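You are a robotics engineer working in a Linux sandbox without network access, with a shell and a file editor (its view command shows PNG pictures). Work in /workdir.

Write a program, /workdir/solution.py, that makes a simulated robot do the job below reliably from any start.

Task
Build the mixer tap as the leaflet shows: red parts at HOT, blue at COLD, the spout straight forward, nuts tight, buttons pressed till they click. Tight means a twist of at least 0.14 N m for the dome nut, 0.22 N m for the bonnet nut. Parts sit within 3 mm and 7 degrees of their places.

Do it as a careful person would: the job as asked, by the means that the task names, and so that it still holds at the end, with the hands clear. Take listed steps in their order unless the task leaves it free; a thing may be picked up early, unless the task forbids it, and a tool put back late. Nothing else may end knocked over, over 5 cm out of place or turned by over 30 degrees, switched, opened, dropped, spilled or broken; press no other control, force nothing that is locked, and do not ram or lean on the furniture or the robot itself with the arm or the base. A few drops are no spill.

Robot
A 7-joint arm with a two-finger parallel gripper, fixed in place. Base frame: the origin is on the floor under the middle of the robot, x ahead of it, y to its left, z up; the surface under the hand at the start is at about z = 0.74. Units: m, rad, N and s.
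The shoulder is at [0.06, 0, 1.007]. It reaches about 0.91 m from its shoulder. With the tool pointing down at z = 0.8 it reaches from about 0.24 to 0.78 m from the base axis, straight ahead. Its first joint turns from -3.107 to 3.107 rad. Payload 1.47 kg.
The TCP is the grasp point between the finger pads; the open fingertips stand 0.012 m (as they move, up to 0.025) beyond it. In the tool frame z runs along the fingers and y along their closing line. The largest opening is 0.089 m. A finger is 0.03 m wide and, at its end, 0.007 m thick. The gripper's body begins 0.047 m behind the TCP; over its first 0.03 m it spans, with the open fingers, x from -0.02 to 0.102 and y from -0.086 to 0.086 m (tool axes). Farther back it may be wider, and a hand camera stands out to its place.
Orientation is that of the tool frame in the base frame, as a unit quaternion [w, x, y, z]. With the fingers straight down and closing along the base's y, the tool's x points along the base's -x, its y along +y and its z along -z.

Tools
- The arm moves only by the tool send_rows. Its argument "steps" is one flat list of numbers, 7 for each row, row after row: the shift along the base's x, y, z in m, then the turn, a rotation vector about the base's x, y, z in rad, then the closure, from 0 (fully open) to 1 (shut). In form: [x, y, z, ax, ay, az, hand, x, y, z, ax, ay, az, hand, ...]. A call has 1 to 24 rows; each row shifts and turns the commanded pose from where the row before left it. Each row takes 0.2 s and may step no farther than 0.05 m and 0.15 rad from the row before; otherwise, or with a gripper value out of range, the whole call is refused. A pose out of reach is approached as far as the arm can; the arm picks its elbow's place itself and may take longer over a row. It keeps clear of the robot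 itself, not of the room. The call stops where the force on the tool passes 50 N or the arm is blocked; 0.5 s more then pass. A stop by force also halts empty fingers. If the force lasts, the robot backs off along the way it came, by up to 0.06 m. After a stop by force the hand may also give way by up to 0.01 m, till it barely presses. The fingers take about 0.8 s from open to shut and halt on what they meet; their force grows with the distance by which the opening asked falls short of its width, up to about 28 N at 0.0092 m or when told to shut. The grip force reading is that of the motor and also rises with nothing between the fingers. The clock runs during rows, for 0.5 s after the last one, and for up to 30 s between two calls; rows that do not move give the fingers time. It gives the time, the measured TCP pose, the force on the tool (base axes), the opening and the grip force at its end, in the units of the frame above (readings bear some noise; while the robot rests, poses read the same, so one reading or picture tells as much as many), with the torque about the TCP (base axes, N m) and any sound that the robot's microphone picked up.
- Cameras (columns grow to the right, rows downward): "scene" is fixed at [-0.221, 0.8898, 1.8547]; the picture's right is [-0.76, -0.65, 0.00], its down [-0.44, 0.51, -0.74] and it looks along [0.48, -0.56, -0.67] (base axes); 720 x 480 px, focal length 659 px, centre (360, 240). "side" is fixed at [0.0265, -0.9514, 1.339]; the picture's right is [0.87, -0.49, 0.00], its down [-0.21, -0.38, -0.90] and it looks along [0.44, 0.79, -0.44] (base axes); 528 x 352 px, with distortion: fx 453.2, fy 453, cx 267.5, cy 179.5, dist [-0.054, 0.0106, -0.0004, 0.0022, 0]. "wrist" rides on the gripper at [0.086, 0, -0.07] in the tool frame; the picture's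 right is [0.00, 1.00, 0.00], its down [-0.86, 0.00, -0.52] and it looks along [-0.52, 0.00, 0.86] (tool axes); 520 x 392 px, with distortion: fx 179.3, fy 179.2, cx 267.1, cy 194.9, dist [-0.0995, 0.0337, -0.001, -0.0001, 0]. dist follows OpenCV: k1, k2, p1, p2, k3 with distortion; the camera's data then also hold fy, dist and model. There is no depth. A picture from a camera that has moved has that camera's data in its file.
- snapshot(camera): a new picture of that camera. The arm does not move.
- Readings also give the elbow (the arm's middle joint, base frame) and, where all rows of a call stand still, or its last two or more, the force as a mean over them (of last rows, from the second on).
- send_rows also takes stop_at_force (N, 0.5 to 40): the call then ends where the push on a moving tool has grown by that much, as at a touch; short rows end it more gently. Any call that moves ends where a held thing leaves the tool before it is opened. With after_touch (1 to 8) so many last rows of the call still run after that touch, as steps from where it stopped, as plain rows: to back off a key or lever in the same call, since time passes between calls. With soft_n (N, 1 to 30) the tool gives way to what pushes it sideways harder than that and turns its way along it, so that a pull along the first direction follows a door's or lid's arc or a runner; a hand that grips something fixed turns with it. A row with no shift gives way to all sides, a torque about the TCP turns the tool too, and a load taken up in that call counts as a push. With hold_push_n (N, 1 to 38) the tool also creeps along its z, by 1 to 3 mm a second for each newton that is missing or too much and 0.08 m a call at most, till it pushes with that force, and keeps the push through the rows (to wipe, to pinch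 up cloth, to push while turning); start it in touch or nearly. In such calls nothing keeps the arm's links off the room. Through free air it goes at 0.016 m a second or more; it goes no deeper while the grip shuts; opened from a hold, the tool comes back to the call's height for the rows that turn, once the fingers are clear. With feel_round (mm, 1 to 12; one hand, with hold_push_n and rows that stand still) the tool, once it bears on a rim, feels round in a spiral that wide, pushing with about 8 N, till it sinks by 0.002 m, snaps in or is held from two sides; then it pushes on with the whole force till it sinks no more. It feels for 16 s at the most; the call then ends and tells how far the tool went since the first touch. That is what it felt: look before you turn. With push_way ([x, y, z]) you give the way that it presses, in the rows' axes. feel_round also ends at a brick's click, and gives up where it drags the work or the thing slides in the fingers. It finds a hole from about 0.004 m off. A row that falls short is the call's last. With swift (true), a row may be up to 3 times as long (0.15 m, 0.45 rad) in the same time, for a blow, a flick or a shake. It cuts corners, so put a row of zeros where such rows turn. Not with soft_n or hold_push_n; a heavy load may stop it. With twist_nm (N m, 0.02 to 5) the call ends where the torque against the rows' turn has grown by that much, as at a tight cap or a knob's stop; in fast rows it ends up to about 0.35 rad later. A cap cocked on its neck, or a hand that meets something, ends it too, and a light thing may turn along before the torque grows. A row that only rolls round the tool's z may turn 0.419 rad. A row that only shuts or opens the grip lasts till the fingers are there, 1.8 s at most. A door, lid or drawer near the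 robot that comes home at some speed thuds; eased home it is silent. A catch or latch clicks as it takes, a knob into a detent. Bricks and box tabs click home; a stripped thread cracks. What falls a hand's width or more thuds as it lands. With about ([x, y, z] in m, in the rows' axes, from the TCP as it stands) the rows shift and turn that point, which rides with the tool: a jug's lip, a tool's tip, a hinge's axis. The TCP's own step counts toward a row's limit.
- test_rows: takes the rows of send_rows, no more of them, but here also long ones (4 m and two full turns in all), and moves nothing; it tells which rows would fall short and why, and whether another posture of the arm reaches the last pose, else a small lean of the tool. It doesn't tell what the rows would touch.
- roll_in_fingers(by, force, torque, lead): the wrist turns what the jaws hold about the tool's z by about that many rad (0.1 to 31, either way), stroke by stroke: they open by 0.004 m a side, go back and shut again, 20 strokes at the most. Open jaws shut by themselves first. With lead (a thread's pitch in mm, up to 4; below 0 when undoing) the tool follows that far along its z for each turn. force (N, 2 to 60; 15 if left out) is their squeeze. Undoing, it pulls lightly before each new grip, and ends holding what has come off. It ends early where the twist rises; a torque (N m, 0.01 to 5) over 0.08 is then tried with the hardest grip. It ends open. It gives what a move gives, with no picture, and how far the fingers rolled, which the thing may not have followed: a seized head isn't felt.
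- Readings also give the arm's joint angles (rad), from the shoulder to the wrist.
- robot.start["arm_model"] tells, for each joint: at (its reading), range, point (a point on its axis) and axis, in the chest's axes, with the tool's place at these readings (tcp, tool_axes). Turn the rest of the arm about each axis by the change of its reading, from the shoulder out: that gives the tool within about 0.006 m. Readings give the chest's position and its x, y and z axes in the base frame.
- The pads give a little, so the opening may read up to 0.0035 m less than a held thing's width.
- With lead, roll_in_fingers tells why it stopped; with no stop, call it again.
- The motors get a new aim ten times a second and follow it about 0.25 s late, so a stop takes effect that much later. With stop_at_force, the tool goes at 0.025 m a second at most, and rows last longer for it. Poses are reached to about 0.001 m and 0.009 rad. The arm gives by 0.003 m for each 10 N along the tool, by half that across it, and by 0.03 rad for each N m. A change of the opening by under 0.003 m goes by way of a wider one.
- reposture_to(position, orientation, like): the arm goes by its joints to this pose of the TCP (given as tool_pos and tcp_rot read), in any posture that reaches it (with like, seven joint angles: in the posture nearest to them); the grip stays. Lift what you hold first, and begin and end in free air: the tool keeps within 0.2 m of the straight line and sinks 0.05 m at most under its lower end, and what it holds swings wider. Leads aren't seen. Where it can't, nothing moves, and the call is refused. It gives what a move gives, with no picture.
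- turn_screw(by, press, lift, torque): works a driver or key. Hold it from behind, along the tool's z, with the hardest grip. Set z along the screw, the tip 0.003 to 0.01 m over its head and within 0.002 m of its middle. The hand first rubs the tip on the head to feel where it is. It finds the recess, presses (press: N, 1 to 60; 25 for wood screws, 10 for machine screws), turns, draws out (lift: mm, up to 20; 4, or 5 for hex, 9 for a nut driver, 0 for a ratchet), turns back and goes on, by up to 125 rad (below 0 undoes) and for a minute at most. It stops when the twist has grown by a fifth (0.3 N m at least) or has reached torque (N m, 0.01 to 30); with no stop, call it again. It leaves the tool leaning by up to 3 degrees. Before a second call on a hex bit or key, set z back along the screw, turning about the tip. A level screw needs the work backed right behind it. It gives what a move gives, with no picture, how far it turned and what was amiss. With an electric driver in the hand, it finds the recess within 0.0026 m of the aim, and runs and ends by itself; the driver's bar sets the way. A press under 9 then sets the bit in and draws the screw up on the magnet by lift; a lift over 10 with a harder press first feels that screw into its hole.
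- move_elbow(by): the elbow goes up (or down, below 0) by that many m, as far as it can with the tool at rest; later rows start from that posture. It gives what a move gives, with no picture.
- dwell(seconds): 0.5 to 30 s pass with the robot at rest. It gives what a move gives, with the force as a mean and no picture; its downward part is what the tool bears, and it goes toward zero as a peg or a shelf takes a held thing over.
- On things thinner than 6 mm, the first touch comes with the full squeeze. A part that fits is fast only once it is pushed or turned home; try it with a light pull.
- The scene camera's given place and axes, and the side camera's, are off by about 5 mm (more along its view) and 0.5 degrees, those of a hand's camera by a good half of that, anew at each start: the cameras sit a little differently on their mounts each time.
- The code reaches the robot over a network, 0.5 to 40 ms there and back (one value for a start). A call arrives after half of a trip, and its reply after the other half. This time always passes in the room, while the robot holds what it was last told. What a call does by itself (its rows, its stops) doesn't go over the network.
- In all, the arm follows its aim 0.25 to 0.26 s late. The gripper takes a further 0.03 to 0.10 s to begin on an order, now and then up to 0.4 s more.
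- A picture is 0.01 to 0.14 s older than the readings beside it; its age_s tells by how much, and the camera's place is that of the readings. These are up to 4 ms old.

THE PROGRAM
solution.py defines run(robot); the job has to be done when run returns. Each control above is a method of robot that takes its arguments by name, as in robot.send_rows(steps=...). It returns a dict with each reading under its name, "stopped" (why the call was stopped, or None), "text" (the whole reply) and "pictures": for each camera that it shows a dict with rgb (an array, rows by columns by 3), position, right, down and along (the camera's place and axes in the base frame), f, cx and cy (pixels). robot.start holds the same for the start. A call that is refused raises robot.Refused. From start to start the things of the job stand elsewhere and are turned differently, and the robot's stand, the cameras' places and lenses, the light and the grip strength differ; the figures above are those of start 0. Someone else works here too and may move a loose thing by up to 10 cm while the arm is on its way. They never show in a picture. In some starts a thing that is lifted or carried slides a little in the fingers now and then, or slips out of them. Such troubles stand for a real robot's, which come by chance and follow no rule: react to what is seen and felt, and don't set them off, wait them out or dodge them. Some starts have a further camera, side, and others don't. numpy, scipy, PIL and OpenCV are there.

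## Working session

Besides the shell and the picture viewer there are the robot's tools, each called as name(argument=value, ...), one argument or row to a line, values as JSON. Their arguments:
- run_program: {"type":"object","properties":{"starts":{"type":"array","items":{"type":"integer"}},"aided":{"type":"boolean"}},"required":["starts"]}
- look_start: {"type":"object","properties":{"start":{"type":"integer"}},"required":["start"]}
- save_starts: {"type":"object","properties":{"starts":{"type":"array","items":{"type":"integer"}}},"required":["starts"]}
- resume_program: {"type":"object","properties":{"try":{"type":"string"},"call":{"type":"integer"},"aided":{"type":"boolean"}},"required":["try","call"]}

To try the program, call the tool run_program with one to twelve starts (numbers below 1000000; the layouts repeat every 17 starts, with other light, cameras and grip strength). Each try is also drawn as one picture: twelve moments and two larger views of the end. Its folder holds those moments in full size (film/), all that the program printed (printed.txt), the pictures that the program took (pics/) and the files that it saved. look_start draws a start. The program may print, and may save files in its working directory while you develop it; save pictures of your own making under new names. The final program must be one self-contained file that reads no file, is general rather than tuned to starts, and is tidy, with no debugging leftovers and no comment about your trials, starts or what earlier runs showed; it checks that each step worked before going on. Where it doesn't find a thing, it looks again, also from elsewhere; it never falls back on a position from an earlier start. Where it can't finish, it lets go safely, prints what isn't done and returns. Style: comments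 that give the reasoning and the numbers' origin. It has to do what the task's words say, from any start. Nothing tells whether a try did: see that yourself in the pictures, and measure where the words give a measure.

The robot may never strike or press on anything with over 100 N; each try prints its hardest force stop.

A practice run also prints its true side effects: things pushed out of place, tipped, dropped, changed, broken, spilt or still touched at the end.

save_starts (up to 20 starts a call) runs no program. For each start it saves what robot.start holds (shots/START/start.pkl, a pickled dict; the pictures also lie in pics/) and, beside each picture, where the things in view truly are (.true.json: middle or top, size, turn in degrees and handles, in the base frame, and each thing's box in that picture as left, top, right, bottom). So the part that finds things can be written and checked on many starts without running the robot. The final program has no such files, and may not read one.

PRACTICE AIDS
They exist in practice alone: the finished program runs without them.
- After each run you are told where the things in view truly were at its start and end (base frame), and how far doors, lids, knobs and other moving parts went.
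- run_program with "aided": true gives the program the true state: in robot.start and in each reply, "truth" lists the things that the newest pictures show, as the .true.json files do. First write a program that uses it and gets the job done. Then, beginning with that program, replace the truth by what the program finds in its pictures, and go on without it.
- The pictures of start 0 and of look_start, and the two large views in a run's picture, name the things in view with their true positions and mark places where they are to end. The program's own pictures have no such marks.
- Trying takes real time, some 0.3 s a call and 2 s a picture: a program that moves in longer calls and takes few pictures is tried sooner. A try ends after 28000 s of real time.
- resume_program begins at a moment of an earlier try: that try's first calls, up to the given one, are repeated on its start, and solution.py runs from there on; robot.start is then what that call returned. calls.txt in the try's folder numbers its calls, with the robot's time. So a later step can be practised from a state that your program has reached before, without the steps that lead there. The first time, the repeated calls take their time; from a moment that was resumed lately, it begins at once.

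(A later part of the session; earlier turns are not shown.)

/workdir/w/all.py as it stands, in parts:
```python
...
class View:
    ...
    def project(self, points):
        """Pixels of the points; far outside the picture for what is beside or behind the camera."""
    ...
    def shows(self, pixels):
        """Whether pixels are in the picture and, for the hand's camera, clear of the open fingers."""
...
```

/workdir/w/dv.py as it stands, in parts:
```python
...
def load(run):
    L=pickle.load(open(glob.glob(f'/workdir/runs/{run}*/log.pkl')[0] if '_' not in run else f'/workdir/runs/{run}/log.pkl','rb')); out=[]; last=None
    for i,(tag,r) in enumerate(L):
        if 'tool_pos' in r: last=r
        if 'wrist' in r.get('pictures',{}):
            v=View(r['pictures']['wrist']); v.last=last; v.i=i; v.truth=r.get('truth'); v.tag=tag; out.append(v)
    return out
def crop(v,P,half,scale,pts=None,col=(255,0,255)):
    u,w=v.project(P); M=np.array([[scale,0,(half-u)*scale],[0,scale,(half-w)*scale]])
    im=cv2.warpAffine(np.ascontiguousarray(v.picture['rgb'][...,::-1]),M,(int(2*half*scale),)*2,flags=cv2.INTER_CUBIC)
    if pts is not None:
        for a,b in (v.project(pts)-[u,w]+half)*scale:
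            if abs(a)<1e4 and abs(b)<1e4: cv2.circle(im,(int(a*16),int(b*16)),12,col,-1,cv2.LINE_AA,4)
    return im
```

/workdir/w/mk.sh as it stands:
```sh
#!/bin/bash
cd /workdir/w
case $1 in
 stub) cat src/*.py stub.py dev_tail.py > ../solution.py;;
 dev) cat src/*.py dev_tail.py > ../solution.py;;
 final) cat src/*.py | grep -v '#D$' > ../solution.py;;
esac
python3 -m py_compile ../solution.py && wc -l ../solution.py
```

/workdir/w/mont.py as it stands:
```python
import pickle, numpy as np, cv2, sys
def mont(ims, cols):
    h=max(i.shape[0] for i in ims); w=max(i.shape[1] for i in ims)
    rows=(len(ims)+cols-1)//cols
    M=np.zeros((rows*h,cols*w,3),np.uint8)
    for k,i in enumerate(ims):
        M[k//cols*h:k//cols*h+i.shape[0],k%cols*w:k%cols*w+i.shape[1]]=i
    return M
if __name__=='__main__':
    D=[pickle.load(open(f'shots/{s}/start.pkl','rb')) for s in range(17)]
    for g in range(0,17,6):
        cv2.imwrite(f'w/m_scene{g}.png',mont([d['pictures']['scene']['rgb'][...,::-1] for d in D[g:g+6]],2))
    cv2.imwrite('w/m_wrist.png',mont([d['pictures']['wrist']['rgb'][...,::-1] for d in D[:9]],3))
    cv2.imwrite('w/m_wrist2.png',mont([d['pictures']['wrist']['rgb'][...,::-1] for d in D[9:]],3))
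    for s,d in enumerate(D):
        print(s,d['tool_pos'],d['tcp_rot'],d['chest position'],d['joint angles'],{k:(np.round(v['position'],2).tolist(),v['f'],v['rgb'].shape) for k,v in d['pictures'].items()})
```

```bash
cd /workdir/w; python3 -c "
import pickle,numpy as np
np.set_printoptions(suppress=True,linewidth=200,precision=2)
L=pickle.load(open('../runs/016_start20/log.pkl','rb'))
for i,(t,r) in enumerate(L):
    if 'tool_pos' in r: print(i,np.array(r['tool_pos']),np.array(r['joint angles']),np.array(r['elbow']))
for run,k in (('27',281),('28',280),('29',79),('32',160)):
    L=pickle.load(open('../runs/016_start%s/log.pkl'%run,'rb'))
    print(run)
    for i in range(k-4,k):
        t,r=L[i]
        if 'tool_pos' in r: print(i,t[2],r['time'],r['tool_pos'],r['opening'],r['grasp_force'])
"
```

```text
0 [0.43 0.08 0.98] [ 1.37 -0.62 -0.96  2.3  -0.53  1.28 -2.09] [ 0.07 -0.15  1.26]
2 [0.55 0.09 0.92] [ 1.3   0.36 -1.23  2.    0.39  1.05 -1.6 ] [0.14 0.1  1.28]
4 [0.55 0.08 0.92] [ 1.43  0.65 -1.48  1.98  0.7   1.19 -0.33] [0.14 0.17 1.24]
6 [0.55 0.08 0.92] [ 1.43  0.93 -1.63  1.95  0.95  1.38  1.02] [0.15 0.23 1.18]
8 [0.38 0.39 0.96] [ 2.4   0.62 -1.72  2.1   0.77  1.06 -0.54] [-0.03  0.15  1.25]
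10 [0.36 0.17 0.97] [ 2.66  0.91 -2.33  2.58  0.76  1.18 -0.62] [-0.11  0.13  1.22]
12 [ 0.35 -0.03  0.97] [ 2.38  0.96 -2.6   2.74  0.55  1.14 -0.47] [-0.08  0.17  1.21]
14 [ 0.36 -0.24  0.97] [ 1.91  0.49 -2.62  2.5   0.33  0.91 -0.27] [0.05 0.1  1.29]
16 [ 0.64 -0.31  0.97] [ 2.16 -0.58 -2.47  1.43 -0.41  1.07  0.23] [ 0.19 -0.14  1.23]
18 [ 0.6  -0.14  0.97] [ 2.08 -0.24 -2.27  1.9  -0.25  0.9   0.17] [ 0.15 -0.07  1.28]
20 [0.56 0.07 0.96] [ 2.15  0.04 -2.01  2.13  0.04  0.83 -0.03] [0.1  0.02 1.3 ]
22 [0.61 0.28 0.96] [ 2.84 -0.56 -2.15  1.61 -0.56  1.05  0.34] [ 0.25 -0.01  1.24]
24 [0.63 0.42 0.96] [ 3.06 -1.19 -1.6   1.21 -1.35  1.43  0.51] [0.34 0.03 1.11]
27
277 ['take', 'follow', 'send'] 374.2 [0.4162, 0.3034, 0.7981] 0.0525 0.1
278 ['take', 'shift', 'send'] 375.7 [0.4158, 0.3035, 0.7723] 0.0525 0.0
279 ['take', 'grip', 'send'] 377.4 [0.4157, 0.3036, 0.7724] 0.0392 27.5
280 ['travel', 'follow', 'send'] 379.4 [0.4169, 0.3116, 0.9417] 0.0 22.9
28
276 ['take', 'follow', 'send'] 420.9 [0.7612, 0.1369, 0.79] 0.0565 0.0
277 ['take', 'shift', 'send'] 422.4 [0.7628, 0.136, 0.7661] 0.0565 0.1
278 ['take', 'grip', 'send'] 424.0 [0.7627, 0.136, 0.7669] 0.0427 27.8
279 ['travel', 'follow', 'send'] 426.0 [0.7278, 0.1811, 0.9405] 0.0001 19.6
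29
75 ['take', 'follow', 'send'] 105.1 [0.2358, 0.262, 0.7929] 0.0466 0.0
76 ['take', 'shift', 'send'] 106.5 [0.2363, 0.2618, 0.7691] 0.0466 0.0
77 ['take', 'grip', 'send'] 107.6 [0.2364, 0.2619, 0.769] 0.0308 28.2
78 ['travel', 'follow', 'send'] 109.8 [0.2548, 0.2792, 0.9282] 0.0 22.6
32
156 ['take', 'follow', 'send'] 235.1 [0.2026, 0.6407, 0.848] 0.0217 0.0
157 ['take', 'shift', 'send'] 236.9 [0.2031, 0.6404, 0.8154] 0.0217 0.1
158 ['take', 'grip', 'send'] 238.0 [0.203, 0.6404, 0.8154] 0.0088 27.7
159 ['travel', 'follow', 'send'] 240.6 [0.3537, 0.614, 0.9351] 0.0 22.5
```

```bash
cd /workdir; f(){ awk -F'[][]' -v a=$2 -v b=$3 '$2>=a && $2<=b' runs/016_start$1/dbg.txt | grep -vE "leaf|survey" | cut -c1-170; echo; }; f 18 60 95; f 26 340 365; f 23 60 80; f 27 170 214 | head -8; grep -h "tightened" runs/016*/dbg.txt | awk '{printf "%s:%.1f%s ", $3,$5,($6=="True"?"":"F")}'; grep -h twists runs/016*/dbg.txt | sed 's/.*twists \[//; s/\].*//' | tr '\n' '|'; cd w; python3 -c "
from dv import *
out=[]
for run,k,name in (('28',282,'handle'),('32',162,'valve'),('18',82,'spout')):
    V=[v for v in load('016_start'+run) if v.i>=k-1]
    C=[]
    for v in V:
        for t in v.truth:
            if name in t['name'] and t['tilt']>30 and v.shows(v.project(t['centre'])): C.append((np.linalg.norm(v.eye-t['centre']),v.i,v,t))
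    C.sort(key=lambda c:c[:2])
    for d,_,v,t in C[:2]: out.append(crop(v,t['centre'],25 if name!='spout' else 62.5,5 if name!='spout' else 2))
cv2.imwrite('t.png',mont(out,6))
"
```

```text
[62] inhand spout [-0.4 -0.1 -0.3] tilt 0 open 0.016
[70] grip spout 0.0161 28.4
[72] inhand spout [ 1.  -0.1 -0.1] tilt 0 open 0.0161
[75] lower spout (0, 0) 5 above rest 30.4 err [ 0.8 -0.2] [-0.8, -1.0, -0.9] []
[76] lower spout (0, 0) 7.5 above rest 29.8 err [ 0.9 -0.3] [0.4, -0.1, -1.0] []
[77] lower spout (0, 0) 10 above rest 29.3 err [0.6 0.1] [-3.4, -2.5, 1.1] []
[78] released []
[80]    true swing  [-60. -26.] 0.736 yaw -74.2 tilt 53
[80] == fit dome nut 0
[82] TILTED {'name': 'swing spout', 'centre': [0.344, 0.332, 0.755], 'size': [0.037, 0.179, 0.047], 'yaw': 130.0, 'tilt': 90, 'foot_top_z': [0.731, 0.778]}
[85] grip dome nut 0.0309 28.1
[88] inhand dome nut [ 0.1 -0.5 -0.2] tilt 0 open 0.0309
[91] lower dome nut (0, 0) 4 above rest 0.0 err [ 0.3 -0.3] [0.0, -1.6, 2.0] []
[93] turn 5.37 of 5.37 None [0.0, 0.04, 0.05] [-0.8, 3.8, 0.3] 28.0 0.8984 []

[341] lower bearing ring (0, -1) 3 above rest 0.0 err [ 1.  -0.7] [-0.2, -0.8, 0.6] []
[342] released []
[344]    true bearin [-0. -1.] 0.816 yaw 103.0 tilt 0
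[344] == fit spout 0
[349] grip spout 0.0158 28.2
[351] inhand spout [ 0.1 -0.6  0.4] tilt 0 open 0.0158
[354] lower spout (0, 0) 5 above rest 30.1 err [1.3 0.9] [-1.6, 0.5, -1.0] []
[355] lower spout (0, 0) 7.5 above rest 29.8 err [1.4 0.9] [-0.7, 1.0, -0.5] []
[356] lower spout (0, 0) 10 above rest 29.6 err [2.  0.9] [-0.3, 0.5, -1.4] []
[357] released []
[359]    true swing  [-74.  -2.] 0.796 yaw -89.0 tilt 23
[359] == fit dome nut 0
[361] TILTED {'name': 'swing spout', 'centre': [0.526, 0.079, 0.852], 'size': [0.037, 0.179, 0.047], 'yaw': -89.0, 'tilt': 23, 'foot_top_z': [0.796, 0.908]}
[364] grip dome nut 0.0315 27.3

[61] inhand dome nut [-0.3  0.5  1.8] tilt 1 open 0.0304
[64] lower dome nut (0, 0) 4 above rest 2.2 err [-0.   0.6] [0.2, -1.2, 0.6] []
[67] lower dome nut (0, 0) 4 above rest 2.1 err [-0.2  0.5] [0.5, -0.5, -0.2] []
[70] lower dome nut (1, 0) 4 above rest 2.6 err [-0.5  0.4] [0.0, -0.1, 0.5] []
[73] lower dome nut (-1, 0) 4 above rest 4.2 err [0.6 0. ] [0.5, 1.2, 0.9] []
[76] lower dome nut (0, 1) 4 above rest 2.0 err [-1.4  0.6] [0.1, -0.4, -0.2] []
[78] turn 5.25 of 5.25 None [0.22, -0.03, 0.0] [-0.5, 2.6, 1.9] 28.1 0.901 []

[172] inhand bonnet nut [-0.4 -0.4 -0.1] tilt 0 open 0.0382
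[175] lower bonnet nut (0, 0) 5 above rest 5.4 err [-0.2  0.6] [0.4, 0.9, 0.2] []
[178] lower bonnet nut (0, 0) 5 above rest 5.3 err [0.3 0.2] [0.0, 0.2, 0.4] []
[181] lower bonnet nut (1, 0) 5 above rest 5.6 err [0.4 1.1] [0.5, -0.3, 0.3] []
[184] lower bonnet nut (-1, 0) 5 above rest 5.4 err [-0.8  0.1] [-0.2, -0.5, 0.4] []
[187] lower bonnet nut (0, 1) 5 above rest 5.1 err [0.5 0.2] [0.2, 0.2, 0.2] []
[190] lower bonnet nut (0, -1) 5 above rest 7.4 err [-0.4  0.7] [-0.2, 1.0, -1.2] []
[193] lower bonnet nut (2, 0) 5 above rest 6.3 err [1.1 1.2] [2.7, 4.4, -2.0] []
dome:38.8 bonnet:20.0 bonnet:19.8 dome:38.3 bonnet:23.6 bonnet:19.2 dome:39.0 dome:37.6 bonnet:19.2 bonnet:19.2 dome:38.8 bonnet:19.2 bonnet:19.4 dome:38.8 bonnet:19.2 bonnet:19.2 dome:38.8 bonnet:19.3 bonnet:19.3 dome:38.2 bonnet:19.6 bonnet:19.2 dome:38.7 bonnet:19.2 bonnet:19.3 dome:38.7 0.37|0.6|0.53|0.26|0.57|0.52|0.16, 0.24, 0.24, 0.24, 0.39, 0.4|0.21, 0.26, 0.25|0.52|0.48|0.24, 0.28, 0.21, 0.37, 0.41|0.4|0.41|0.2, 0.2, 0.24, 0.23, 0.29, 0.31|0.5|0.49|0.08, -0.03, 0.22, 0.25, 0.23, 0.29, 0.24, 0.21, 0.4, 0.39|0.57|0.48|0.25|0.36|0.39|0.26|0.45|0.38|0.24, 0.24, 0.32, 0.4|
```

View /workdir/w/t.png

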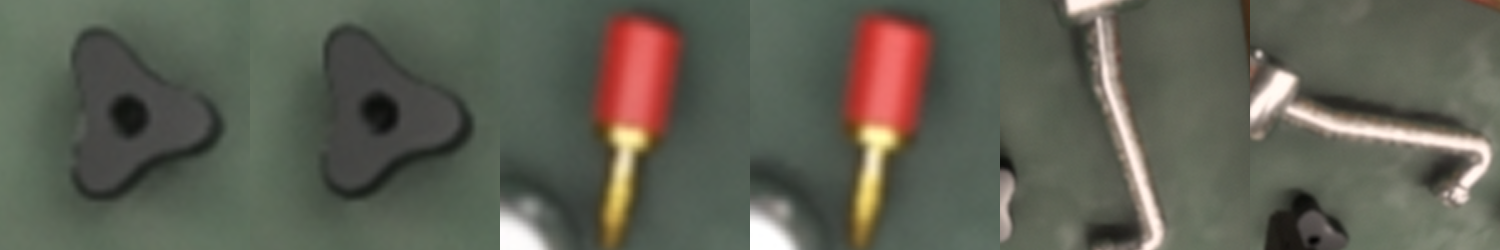

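```bash
cd /workdir/w; wc -l src/*.py stub.py dev_tail.py dv.py mk.sh; cat src/a_base.py src/b_view.py
```

```text
  216 src/a_base.py
  183 src/b_view.py
  255 src/c_parts.py
  401 src/e_job.py
   45 stub.py
   36 dev_tail.py
   22 dv.py
    8 mk.sh
 1166 total
"""Builds the mixer tap in the leaflet's order.

The hand's camera does all fine looking. It is first calibrated on the tap body, whose shape is
known. Then the table is surveyed, and each part is looked at again just before it is taken.
Lengths are in m, angles in rad, forces in N, all in the base frame unless a comment says otherwise.
"""
from dataclasses import dataclass
from functools import lru_cache

import cv2
import numpy as np
from scipy.optimize import least_squares
from scipy.spatial.transform import Rotation as Rot

TABLE = 0.74
UP = np.array([0.0, 0.0, 1.0])


class Trouble(Exception):
    """A step did not work out; the text says what was seen or felt."""


# ---------------------------------------------------------------------------------------------
# Geometry
# ---------------------------------------------------------------------------------------------

def wrap(angle):
    return (angle + np.pi) % (2 * np.pi) - np.pi


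def heading(angle):
    """Level unit vector(s) at that angle from x."""
    return np.stack([np.cos(angle), np.sin(angle), np.zeros(np.shape(angle))], -1)


def about_z(angle):
    return Rot.from_rotvec(angle * UP)


def at_height(point, z):
    return np.array([point[0], point[1], z])


def level_gap(a, b):
    return float(np.hypot(a[0] - b[0], a[1] - b[1]))


def circle(centre, radius, count):
    """Points on a level circle, and the outward direction at each."""
    outward = heading(np.arange(count) * 2 * np.pi / count)
    return np.asarray(centre) + radius * outward, outward


# ---------------------------------------------------------------------------------------------
# The arm
# ---------------------------------------------------------------------------------------------

SHOULDER = np.array([0.06, 0.0, 1.007])
ARM_LENGTH = 0.645   # shoulder to wrist centre; the arm model gives 0.649 when it is stretched
FULL_OPENING = 0.0885
FINGERS_DOWN = Rot.from_matrix(np.diag([1.0, -1.0, -1.0]))
# Joint 7 reads about azimuth minus face and ends at +-3.05; the rest is left for the elbow's swing.
ROLL_LIMIT = 2.7


def azimuth(point):
    return np.arctan2(point[1] - SHOULDER[1], point[0] - SHOULDER[0])


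def tool_frame(face, lean=0.0, towards=None):
    """Fingers down with the camera on the side `face`, then swung by `lean` towards `towards`."""
    towards = face if towards is None else towards
    return Rot.from_rotvec(lean * heading(towards - np.pi / 2)) * about_z(face) * FINGERS_DOWN


def face_of(frame):
    _, _, z, w = (frame * FINGERS_DOWN.inv()).as_quat()
    return wrap(2 * np.arctan2(z, w))


def tip_length(opening):
    """How far the fingertips stand beyond the TCP: they move on an arc (measured on the table)."""
    return np.interp(opening, [0, 0.018, 0.036, 0.0525, 0.0708, FULL_OPENING],
                     [0.0244, 0.0253, 0.0245, 0.0225, 0.0185, 0.0123])


def wrist_centre(point, frame):
    """By the arm model it is 0.247 behind the TCP and 0.076 aside, in the plane of the arm."""
    along = frame.apply(UP)
    outward = heading(azimuth(point - 0.247 * along))
    aside = outward - along * (outward @ along)
    return point - 0.247 * along - 0.076 * aside / np.linalg.norm(aside)


def stretch(point, frame):
    return np.linalg.norm(wrist_centre(point, frame) - SHOULDER)


def reachable(point, frame):
    """Not too far, not so near that the arm is in its own way, and within joint 7's range."""
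    return (stretch(point, frame) <= ARM_LENGTH
            and (wrist_centre(point, frame) - SHOULDER) @ heading(azimuth(point)) > 0.13
            and abs(wrap(azimuth(point) - face_of(frame))) < ROLL_LIMIT)


class Arm:
    """Sends rows and keeps track of the commanded pose, from which the next rows count."""

    def __init__(self, robot):
        self.robot = robot
        self.reading = robot.start
        self.aim, self.aim_frame = self.position, self.frame
        self.closure = 0.0
        self.sounds = []

    @property
    def position(self):
        return np.array(self.reading["tool_pos"], float)

    @property
    def frame(self):
        w, x, y, z = self.reading["tcp_rot"]
        return Rot.from_quat([x, y, z, w])

    @property
    def opening(self):
        return self.reading["opening"]

    @property
    def roll(self):
        """Azimuth minus face of the commanded pose, counted on as joint 7 does."""
        joint = self.reading["joint angles"][6]
        return joint + wrap(azimuth(self.aim) - face_of(self.aim_frame) - joint)

    def send(self, rows, **options):
        """Runs rows of (shift, turn); returns why they were stopped, or None."""
        rows = np.array(rows, float)
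        for first in range(0, len(rows), 24):
            batch = rows[first:first + 24]
            steps = np.column_stack([batch, np.full(len(batch), self.closure)])
            self.reading = self.robot.send_rows(steps=steps.ravel().tolist(), **options)
            text, stopped = self.reading["text"], self.reading["stopped"]
            self.sounds += [line for line in text.split("\n") if line.startswith("heard")]
            shift = batch[:, :3].sum(0)
            if "row's line" in text and shift.any():
                way = shift / np.linalg.norm(shift)
                self.aim = self.aim + way * (way @ (self.position - self.aim))
            elif stopped or "measured one" in text or "out of reach" in text:
                self.aim, self.aim_frame = self.position, self.frame
                return stopped or "out of reach"
            else:
                self.aim = self.aim + shift
                for row in batch:
                    self.aim_frame = Rot.from_rotvec(row[3:]) * self.aim_frame
            if stopped:
                return stopped
        return None

    def shift(self, by, **options):
        """A straight move with the tool's direction kept."""
        count = max(1, int(np.ceil(np.linalg.norm(by) / 0.048)))
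        return self.send([[*(np.asarray(by) / count), 0, 0, 0]] * count, **options)

    def path(self, point, frame, height=None):
        """Poses from the commanded one to this: directly, or up to `height`, across and down.

        They run round the robot, not past it, and roll the way that keeps joint 7 off its ends.
        """
        face, start = face_of(self.aim_frame), self.aim
        swing = azimuth(point) - azimuth(start)
        turn = swing - (wrap(azimuth(point) - face_of(frame)) - self.roll)
        tilt_now = about_z(-face) * self.aim_frame
        tilt = (about_z(-face - turn) * frame * tilt_now.inv()).as_rotvec()
        radii = level_gap(start, SHOULDER), level_gap(point, SHOULDER)
        levels = (start[2], point[2]) if height is None else (height, height)
        length = np.linalg.norm([radii[1] - radii[0], swing * max(radii), levels[1] - levels[0]])
        count = int(np.ceil(max(length / 0.047, np.hypot(turn, np.linalg.norm(tilt)) / 0.14, 1)))
        across = []
        for t in np.linspace(0, 1, count + 1):
            outward, radius = heading(azimuth(start) + t * swing), np.interp(t, (0, 1), radii)
            place = at_height(SHOULDER + radius * outward, np.interp(t, (0, 1), levels))
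            turned = about_z(face + t * turn) * Rot.from_rotvec(t * tilt) * tilt_now
            while stretch(place, turned) > ARM_LENGTH:   # the higher it goes, the less far it reaches
                place = place - 0.003 * outward
            across.append((place, turned))

        def leg(a, b, held):
            return [(p, held) for p in np.linspace(a, b, int(np.linalg.norm(b - a) / 0.045) + 2)]

        # A corner is in the list twice; the pause keeps the lagging arm from cutting it.
        up = leg(start, across[0][0], self.aim_frame) if height is not None else [(start, self.aim_frame)]
        down = leg(across[-1][0], point, frame) if height is not None else [(point, frame)]
        return up, across, down

    def follow(self, legs):
        poses = [pose for leg in legs for pose in leg]
        rows = []
        for (p, a), (q, b) in zip(poses, poses[1:]):
            count = int(np.linalg.norm(q - p) / 0.0495) + 1
            rows += [np.concatenate([q - p, (b * a.inv()).as_rotvec()]) / count] * count
        moving = np.abs(rows).max(1) > 1e-6
        stopped = self.send([row for i, row in enumerate(rows)
                             if moving[i] or (i and moving[i - 1] and moving[i:].any())] or rows[:1])
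        if stopped:
            raise Trouble(f"a free move was stopped: {stopped}")

    def set_opening(self, opening):
        """Takes effect with the next rows."""
        self.closure = float(np.clip(1 - opening / FULL_OPENING, 0, 1))

    def grip(self, opening):
        """Moves only the fingers; 0 shuts them with their full force."""
        self.set_opening(opening)
        self.send(np.zeros((1, 6)))


# ---------------------------------------------------------------------------------------------
# Pictures
# ---------------------------------------------------------------------------------------------

class View:
    """A picture with its camera. `mount` is the camera's error: shift and turn in its own axes."""

    def __init__(self, picture, mount=np.zeros(6), on_hand=True):
        self.picture, self.on_hand = picture, on_hand
        self.rgb = picture["rgb"].astype(np.float32)
        axes = np.column_stack([picture["right"], picture["down"], picture["along"]])
        self.given = np.array(picture["position"], float), Rot.from_matrix(axes).as_matrix()
        self.focal = np.array([picture["f"], picture.get("fy", picture["f"])])
        self.centre = np.array([picture["cx"], picture["cy"]]) - 0.5  # counted from a pixel's edge
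        self.lens = np.array(picture.get("dist", np.zeros(5)), float)
        self.remount(mount)

    def remount(self, mount):
        place, axes = self.given
        self.eye = place + axes @ mount[:3]
        self.axes = axes @ Rot.from_rotvec(mount[3:]).as_matrix()

    def project(self, points):
        """Pixels of the points; far outside the picture for what is beside or behind the camera."""
        local = (np.asarray(points) - self.eye) @ self.axes
        depth = np.maximum(local[..., 2], 1e-3)
        x, y = np.clip(local[..., 0] / depth, -3, 3), np.clip(local[..., 1] / depth, -3, 3)
        k1, k2, p1, p2, k3 = self.lens
        r2 = x * x + y * y
        gain = 1 + r2 * (k1 + r2 * (k2 + r2 * k3))
        bent = np.stack([x * gain + 2 * p1 * x * y + p2 * (r2 + 2 * x * x),
                         y * gain + p1 * (r2 + 2 * y * y) + 2 * p2 * x * y], -1)
        return np.where(local[..., 2:] > 1e-3, bent * self.focal + self.centre, -1e4)

    def shows(self, pixels):
        """Whether pixels are in the picture and, for the hand's camera, clear of the open fingers."""
        column, row = pixels[..., 0], pixels[..., 1]
        height, width = self.rgb.shape[:2]
        inside = (column > 3) & (column < width - 4) & (row > 3) & (row < height - 4)
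        if not self.on_hand:
            return inside
        aside = np.abs(column - self.centre[0])
        return inside & (row < 310) & ((aside < 50) | (row < 216 + 0.8 * np.maximum(aside - 105, 0)))

    def sample(self, image, pixels, how=cv2.INTER_LINEAR):
        return cv2.remap(image, pixels.astype(np.float32), None, how)

    def edges(self, points, outward, reach):
        """The strongest edge within `reach` pixels across an outline, for each of its points.

        Returns the edges' pixels, the outline's normals in the picture and the edges' contrast.
        """
        pixels = self.project(points)
        along = self.project(points + 1e-4 * np.cross(UP, outward)) - pixels
        normal = along[:, ::-1] * [1, -1] / (np.linalg.norm(along, axis=1, keepdims=True) + 1e-9)
        offsets = np.arange(-reach - 0.75, reach + 0.76, 0.25)
        profile = self.sample(self.rgb, pixels[:, None] + offsets[:, None] * normal[:, None],
                              cv2.INTER_CUBIC)
        slope = np.linalg.norm(profile[:, 4:] - profile[:, :-4], axis=2)
        before, here, after, offsets = slope[:, :-2], slope[:, 1:-1], slope[:, 2:], offsets[3:-3]
        merit = here * (here > before) * (here >= after) * np.exp(-0.5 * (offsets / reach) ** 2)
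        best = np.arange(len(points)), merit.argmax(1)
        curve = np.minimum(before[best] - 2 * here[best] + after[best], -1e-6)
        offset = offsets[best[1]] + 0.25 * np.clip(0.5 * (before[best] - after[best]) / curve, -1, 1)
        return pixels + offset[:, None] * normal, normal, merit[best] * self.shows(pixels)


def fit_outline(views, outline, guess, reaches, prior=None):
    """Fits the numbers that place `outline(numbers, view)` to the edges, looking ever closer.

    Returns them with the share of the outline in sight that lies within 0.8 pixels of an edge.
    """
    numbers = np.array(guess, float)
    for reach in reaches:
        found = [view.edges(*outline(numbers, view), reach) for view in views]

        def misfit(trial):
            parts = [((view.project(outline(trial, view)[0]) - pixels) * normal).sum(1)[contrast > 6]
                     for view, (pixels, normal, contrast) in zip(views, found)]
            return np.concatenate(parts + [(trial - guess) * (1.0 if prior is None else prior)])

        numbers = least_squares(misfit, numbers, loss="cauchy", f_scale=reach / 5, x_scale="jac",
                                max_nfev=12).x
    hits = np.sum(np.abs(misfit(numbers)[:-len(numbers)]) < 0.8)
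    in_sight = sum(view.shows(view.project(outline(numbers, view)[0])).sum() for view in views)
    return numbers, hits / max(in_sight, 1)


def grid(middle, yaw, reach, step):
    """A level grid of points round `middle`, `reach` far along and across `yaw`."""
    along, across = (np.arange(-round(r / step), round(r / step) + 1) * step for r in reach)
    return (middle + along[:, None, None] * heading(yaw)
            + across[None, :, None] * heading(yaw + np.pi / 2))


# ---------------------------------------------------------------------------------------------
# The tap body
# ---------------------------------------------------------------------------------------------

# Measured in calibrated pictures and by touch. The tap's own axes: u points away from the robot,
# v to the left, from the middle post.
BOARD_HALF = (0.0442, 0.1343)
BOARD_TOP = 0.779
SEAT_V = 0.076
SEAT_RIM = (0.0123, 0.0153)
SEAT_TOP = 0.8322
POST_RADIUS = 0.0066
POST_TOP = 0.8718


@dataclass
class Tap:
    middle: np.ndarray
    yaw: float

    def point(self, u, v, z):
        return at_height(self.middle + about_z(self.yaw).apply([u, v, 0]), z)

    def local(self, points):
        return (np.asarray(points) - self.middle) @ about_z(self.yaw).as_matrix()


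def spot_board(view):
    """Where the wooden board is, to a few cm: (score up to 2, Tap). It is matched as a frame of
    wood, round the metal in its middle, with green table round that."""
    step = 0.004
    points = grid(np.array([0.4, 0.0, BOARD_TOP]), 0.0, (0.7, 1.0), step)
    pixels = view.project(points)
    red, green, blue = np.moveaxis(view.sample(view.rgb, pixels) + 1, -1, 0)
    seen = view.shows(pixels)
    wood = np.float32(seen & (red > 1.12 * green) & (green > 1.15 * blue) & (red < 1.8 * green))
    table = np.float32(seen & (green > 1.04 * red) & (green > blue))
    best = (-np.inf, None)
    for yaw in np.radians(np.arange(-90, 90, 3)):
        u, v, _ = np.moveaxis(np.abs(grid(np.zeros(3), -yaw, (0.18, 0.18), step)), -1, 0)
        board = (u < 0.045) & (v < 0.135)
        frame = np.float32(board & ((u > 0.028) | (v > 0.108)))
        border = np.float32(~board & (u < 0.065) & (v < 0.155))
        score = (cv2.filter2D(wood - table, -1, frame / frame.sum())
                 + cv2.filter2D(table, -1, border / border.sum()))
        cell = np.unravel_index(score.argmax(), score.shape)
        if score[cell] > best[0]:
            best = (score[cell], Tap(at_height(points[cell], 0), yaw))
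    return best


def tap_outline(tap, eye, fine):
    """The board's upper edges that stand against the table and, if `fine`, the seats and post."""
    pieces = []
    for axis in (0, 1):
        for side in (-1, 1):
            if side * tap.local(eye)[axis] < BOARD_HALF[axis]:
                points = np.full(((40, 16)[axis], 3), BOARD_TOP)
                points[:, axis] = side * BOARD_HALF[axis]
                points[:, 1 - axis] = np.linspace(-0.92, 0.92, len(points)) * BOARD_HALF[1 - axis]
                pieces.append((points, np.tile(side * np.eye(3)[axis], (len(points), 1))))
    if fine:
        pieces += [circle((0, v, SEAT_TOP), r, 32) for v in (-SEAT_V, SEAT_V) for r in SEAT_RIM]
        pieces.append(circle((0, 0, POST_TOP), POST_RADIUS, 24))
    return [np.vstack(part) for part in zip(*pieces)]


def fit_tap(views, rough):
    """The tap's place and the camera's mount together, from views with the hand rolled three ways.

    Returns the tap, the mount and the share of the outline that lies on edges.
    """
    numbers = np.array([*rough.middle[:2], rough.yaw, 0, 0, 0, 0, 0, 0])
    # The mount is known to be right to about 3 mm and 0.3 degrees.
    prior = np.array([1, 1, 1, 100, 100, 100, 100, 100, 100])
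    for fine, reaches in ((False, (12, 8, 5)), (True, (4, 2.5, 1.5, 1.5))):
        models = {view: tap_outline(rough, view.eye, fine) for view in views}

        def outline(trial, view):
            view.remount(trial[3:])
            points, outward = models[view]
            turn = about_z(trial[2]).as_matrix().T
            return points @ turn + [trial[0], trial[1], 0], outward @ turn

        numbers, share = fit_outline(views, outline, numbers, reaches, prior)
    return Tap(at_height(numbers, 0), numbers[2]), numbers[3:], share
```

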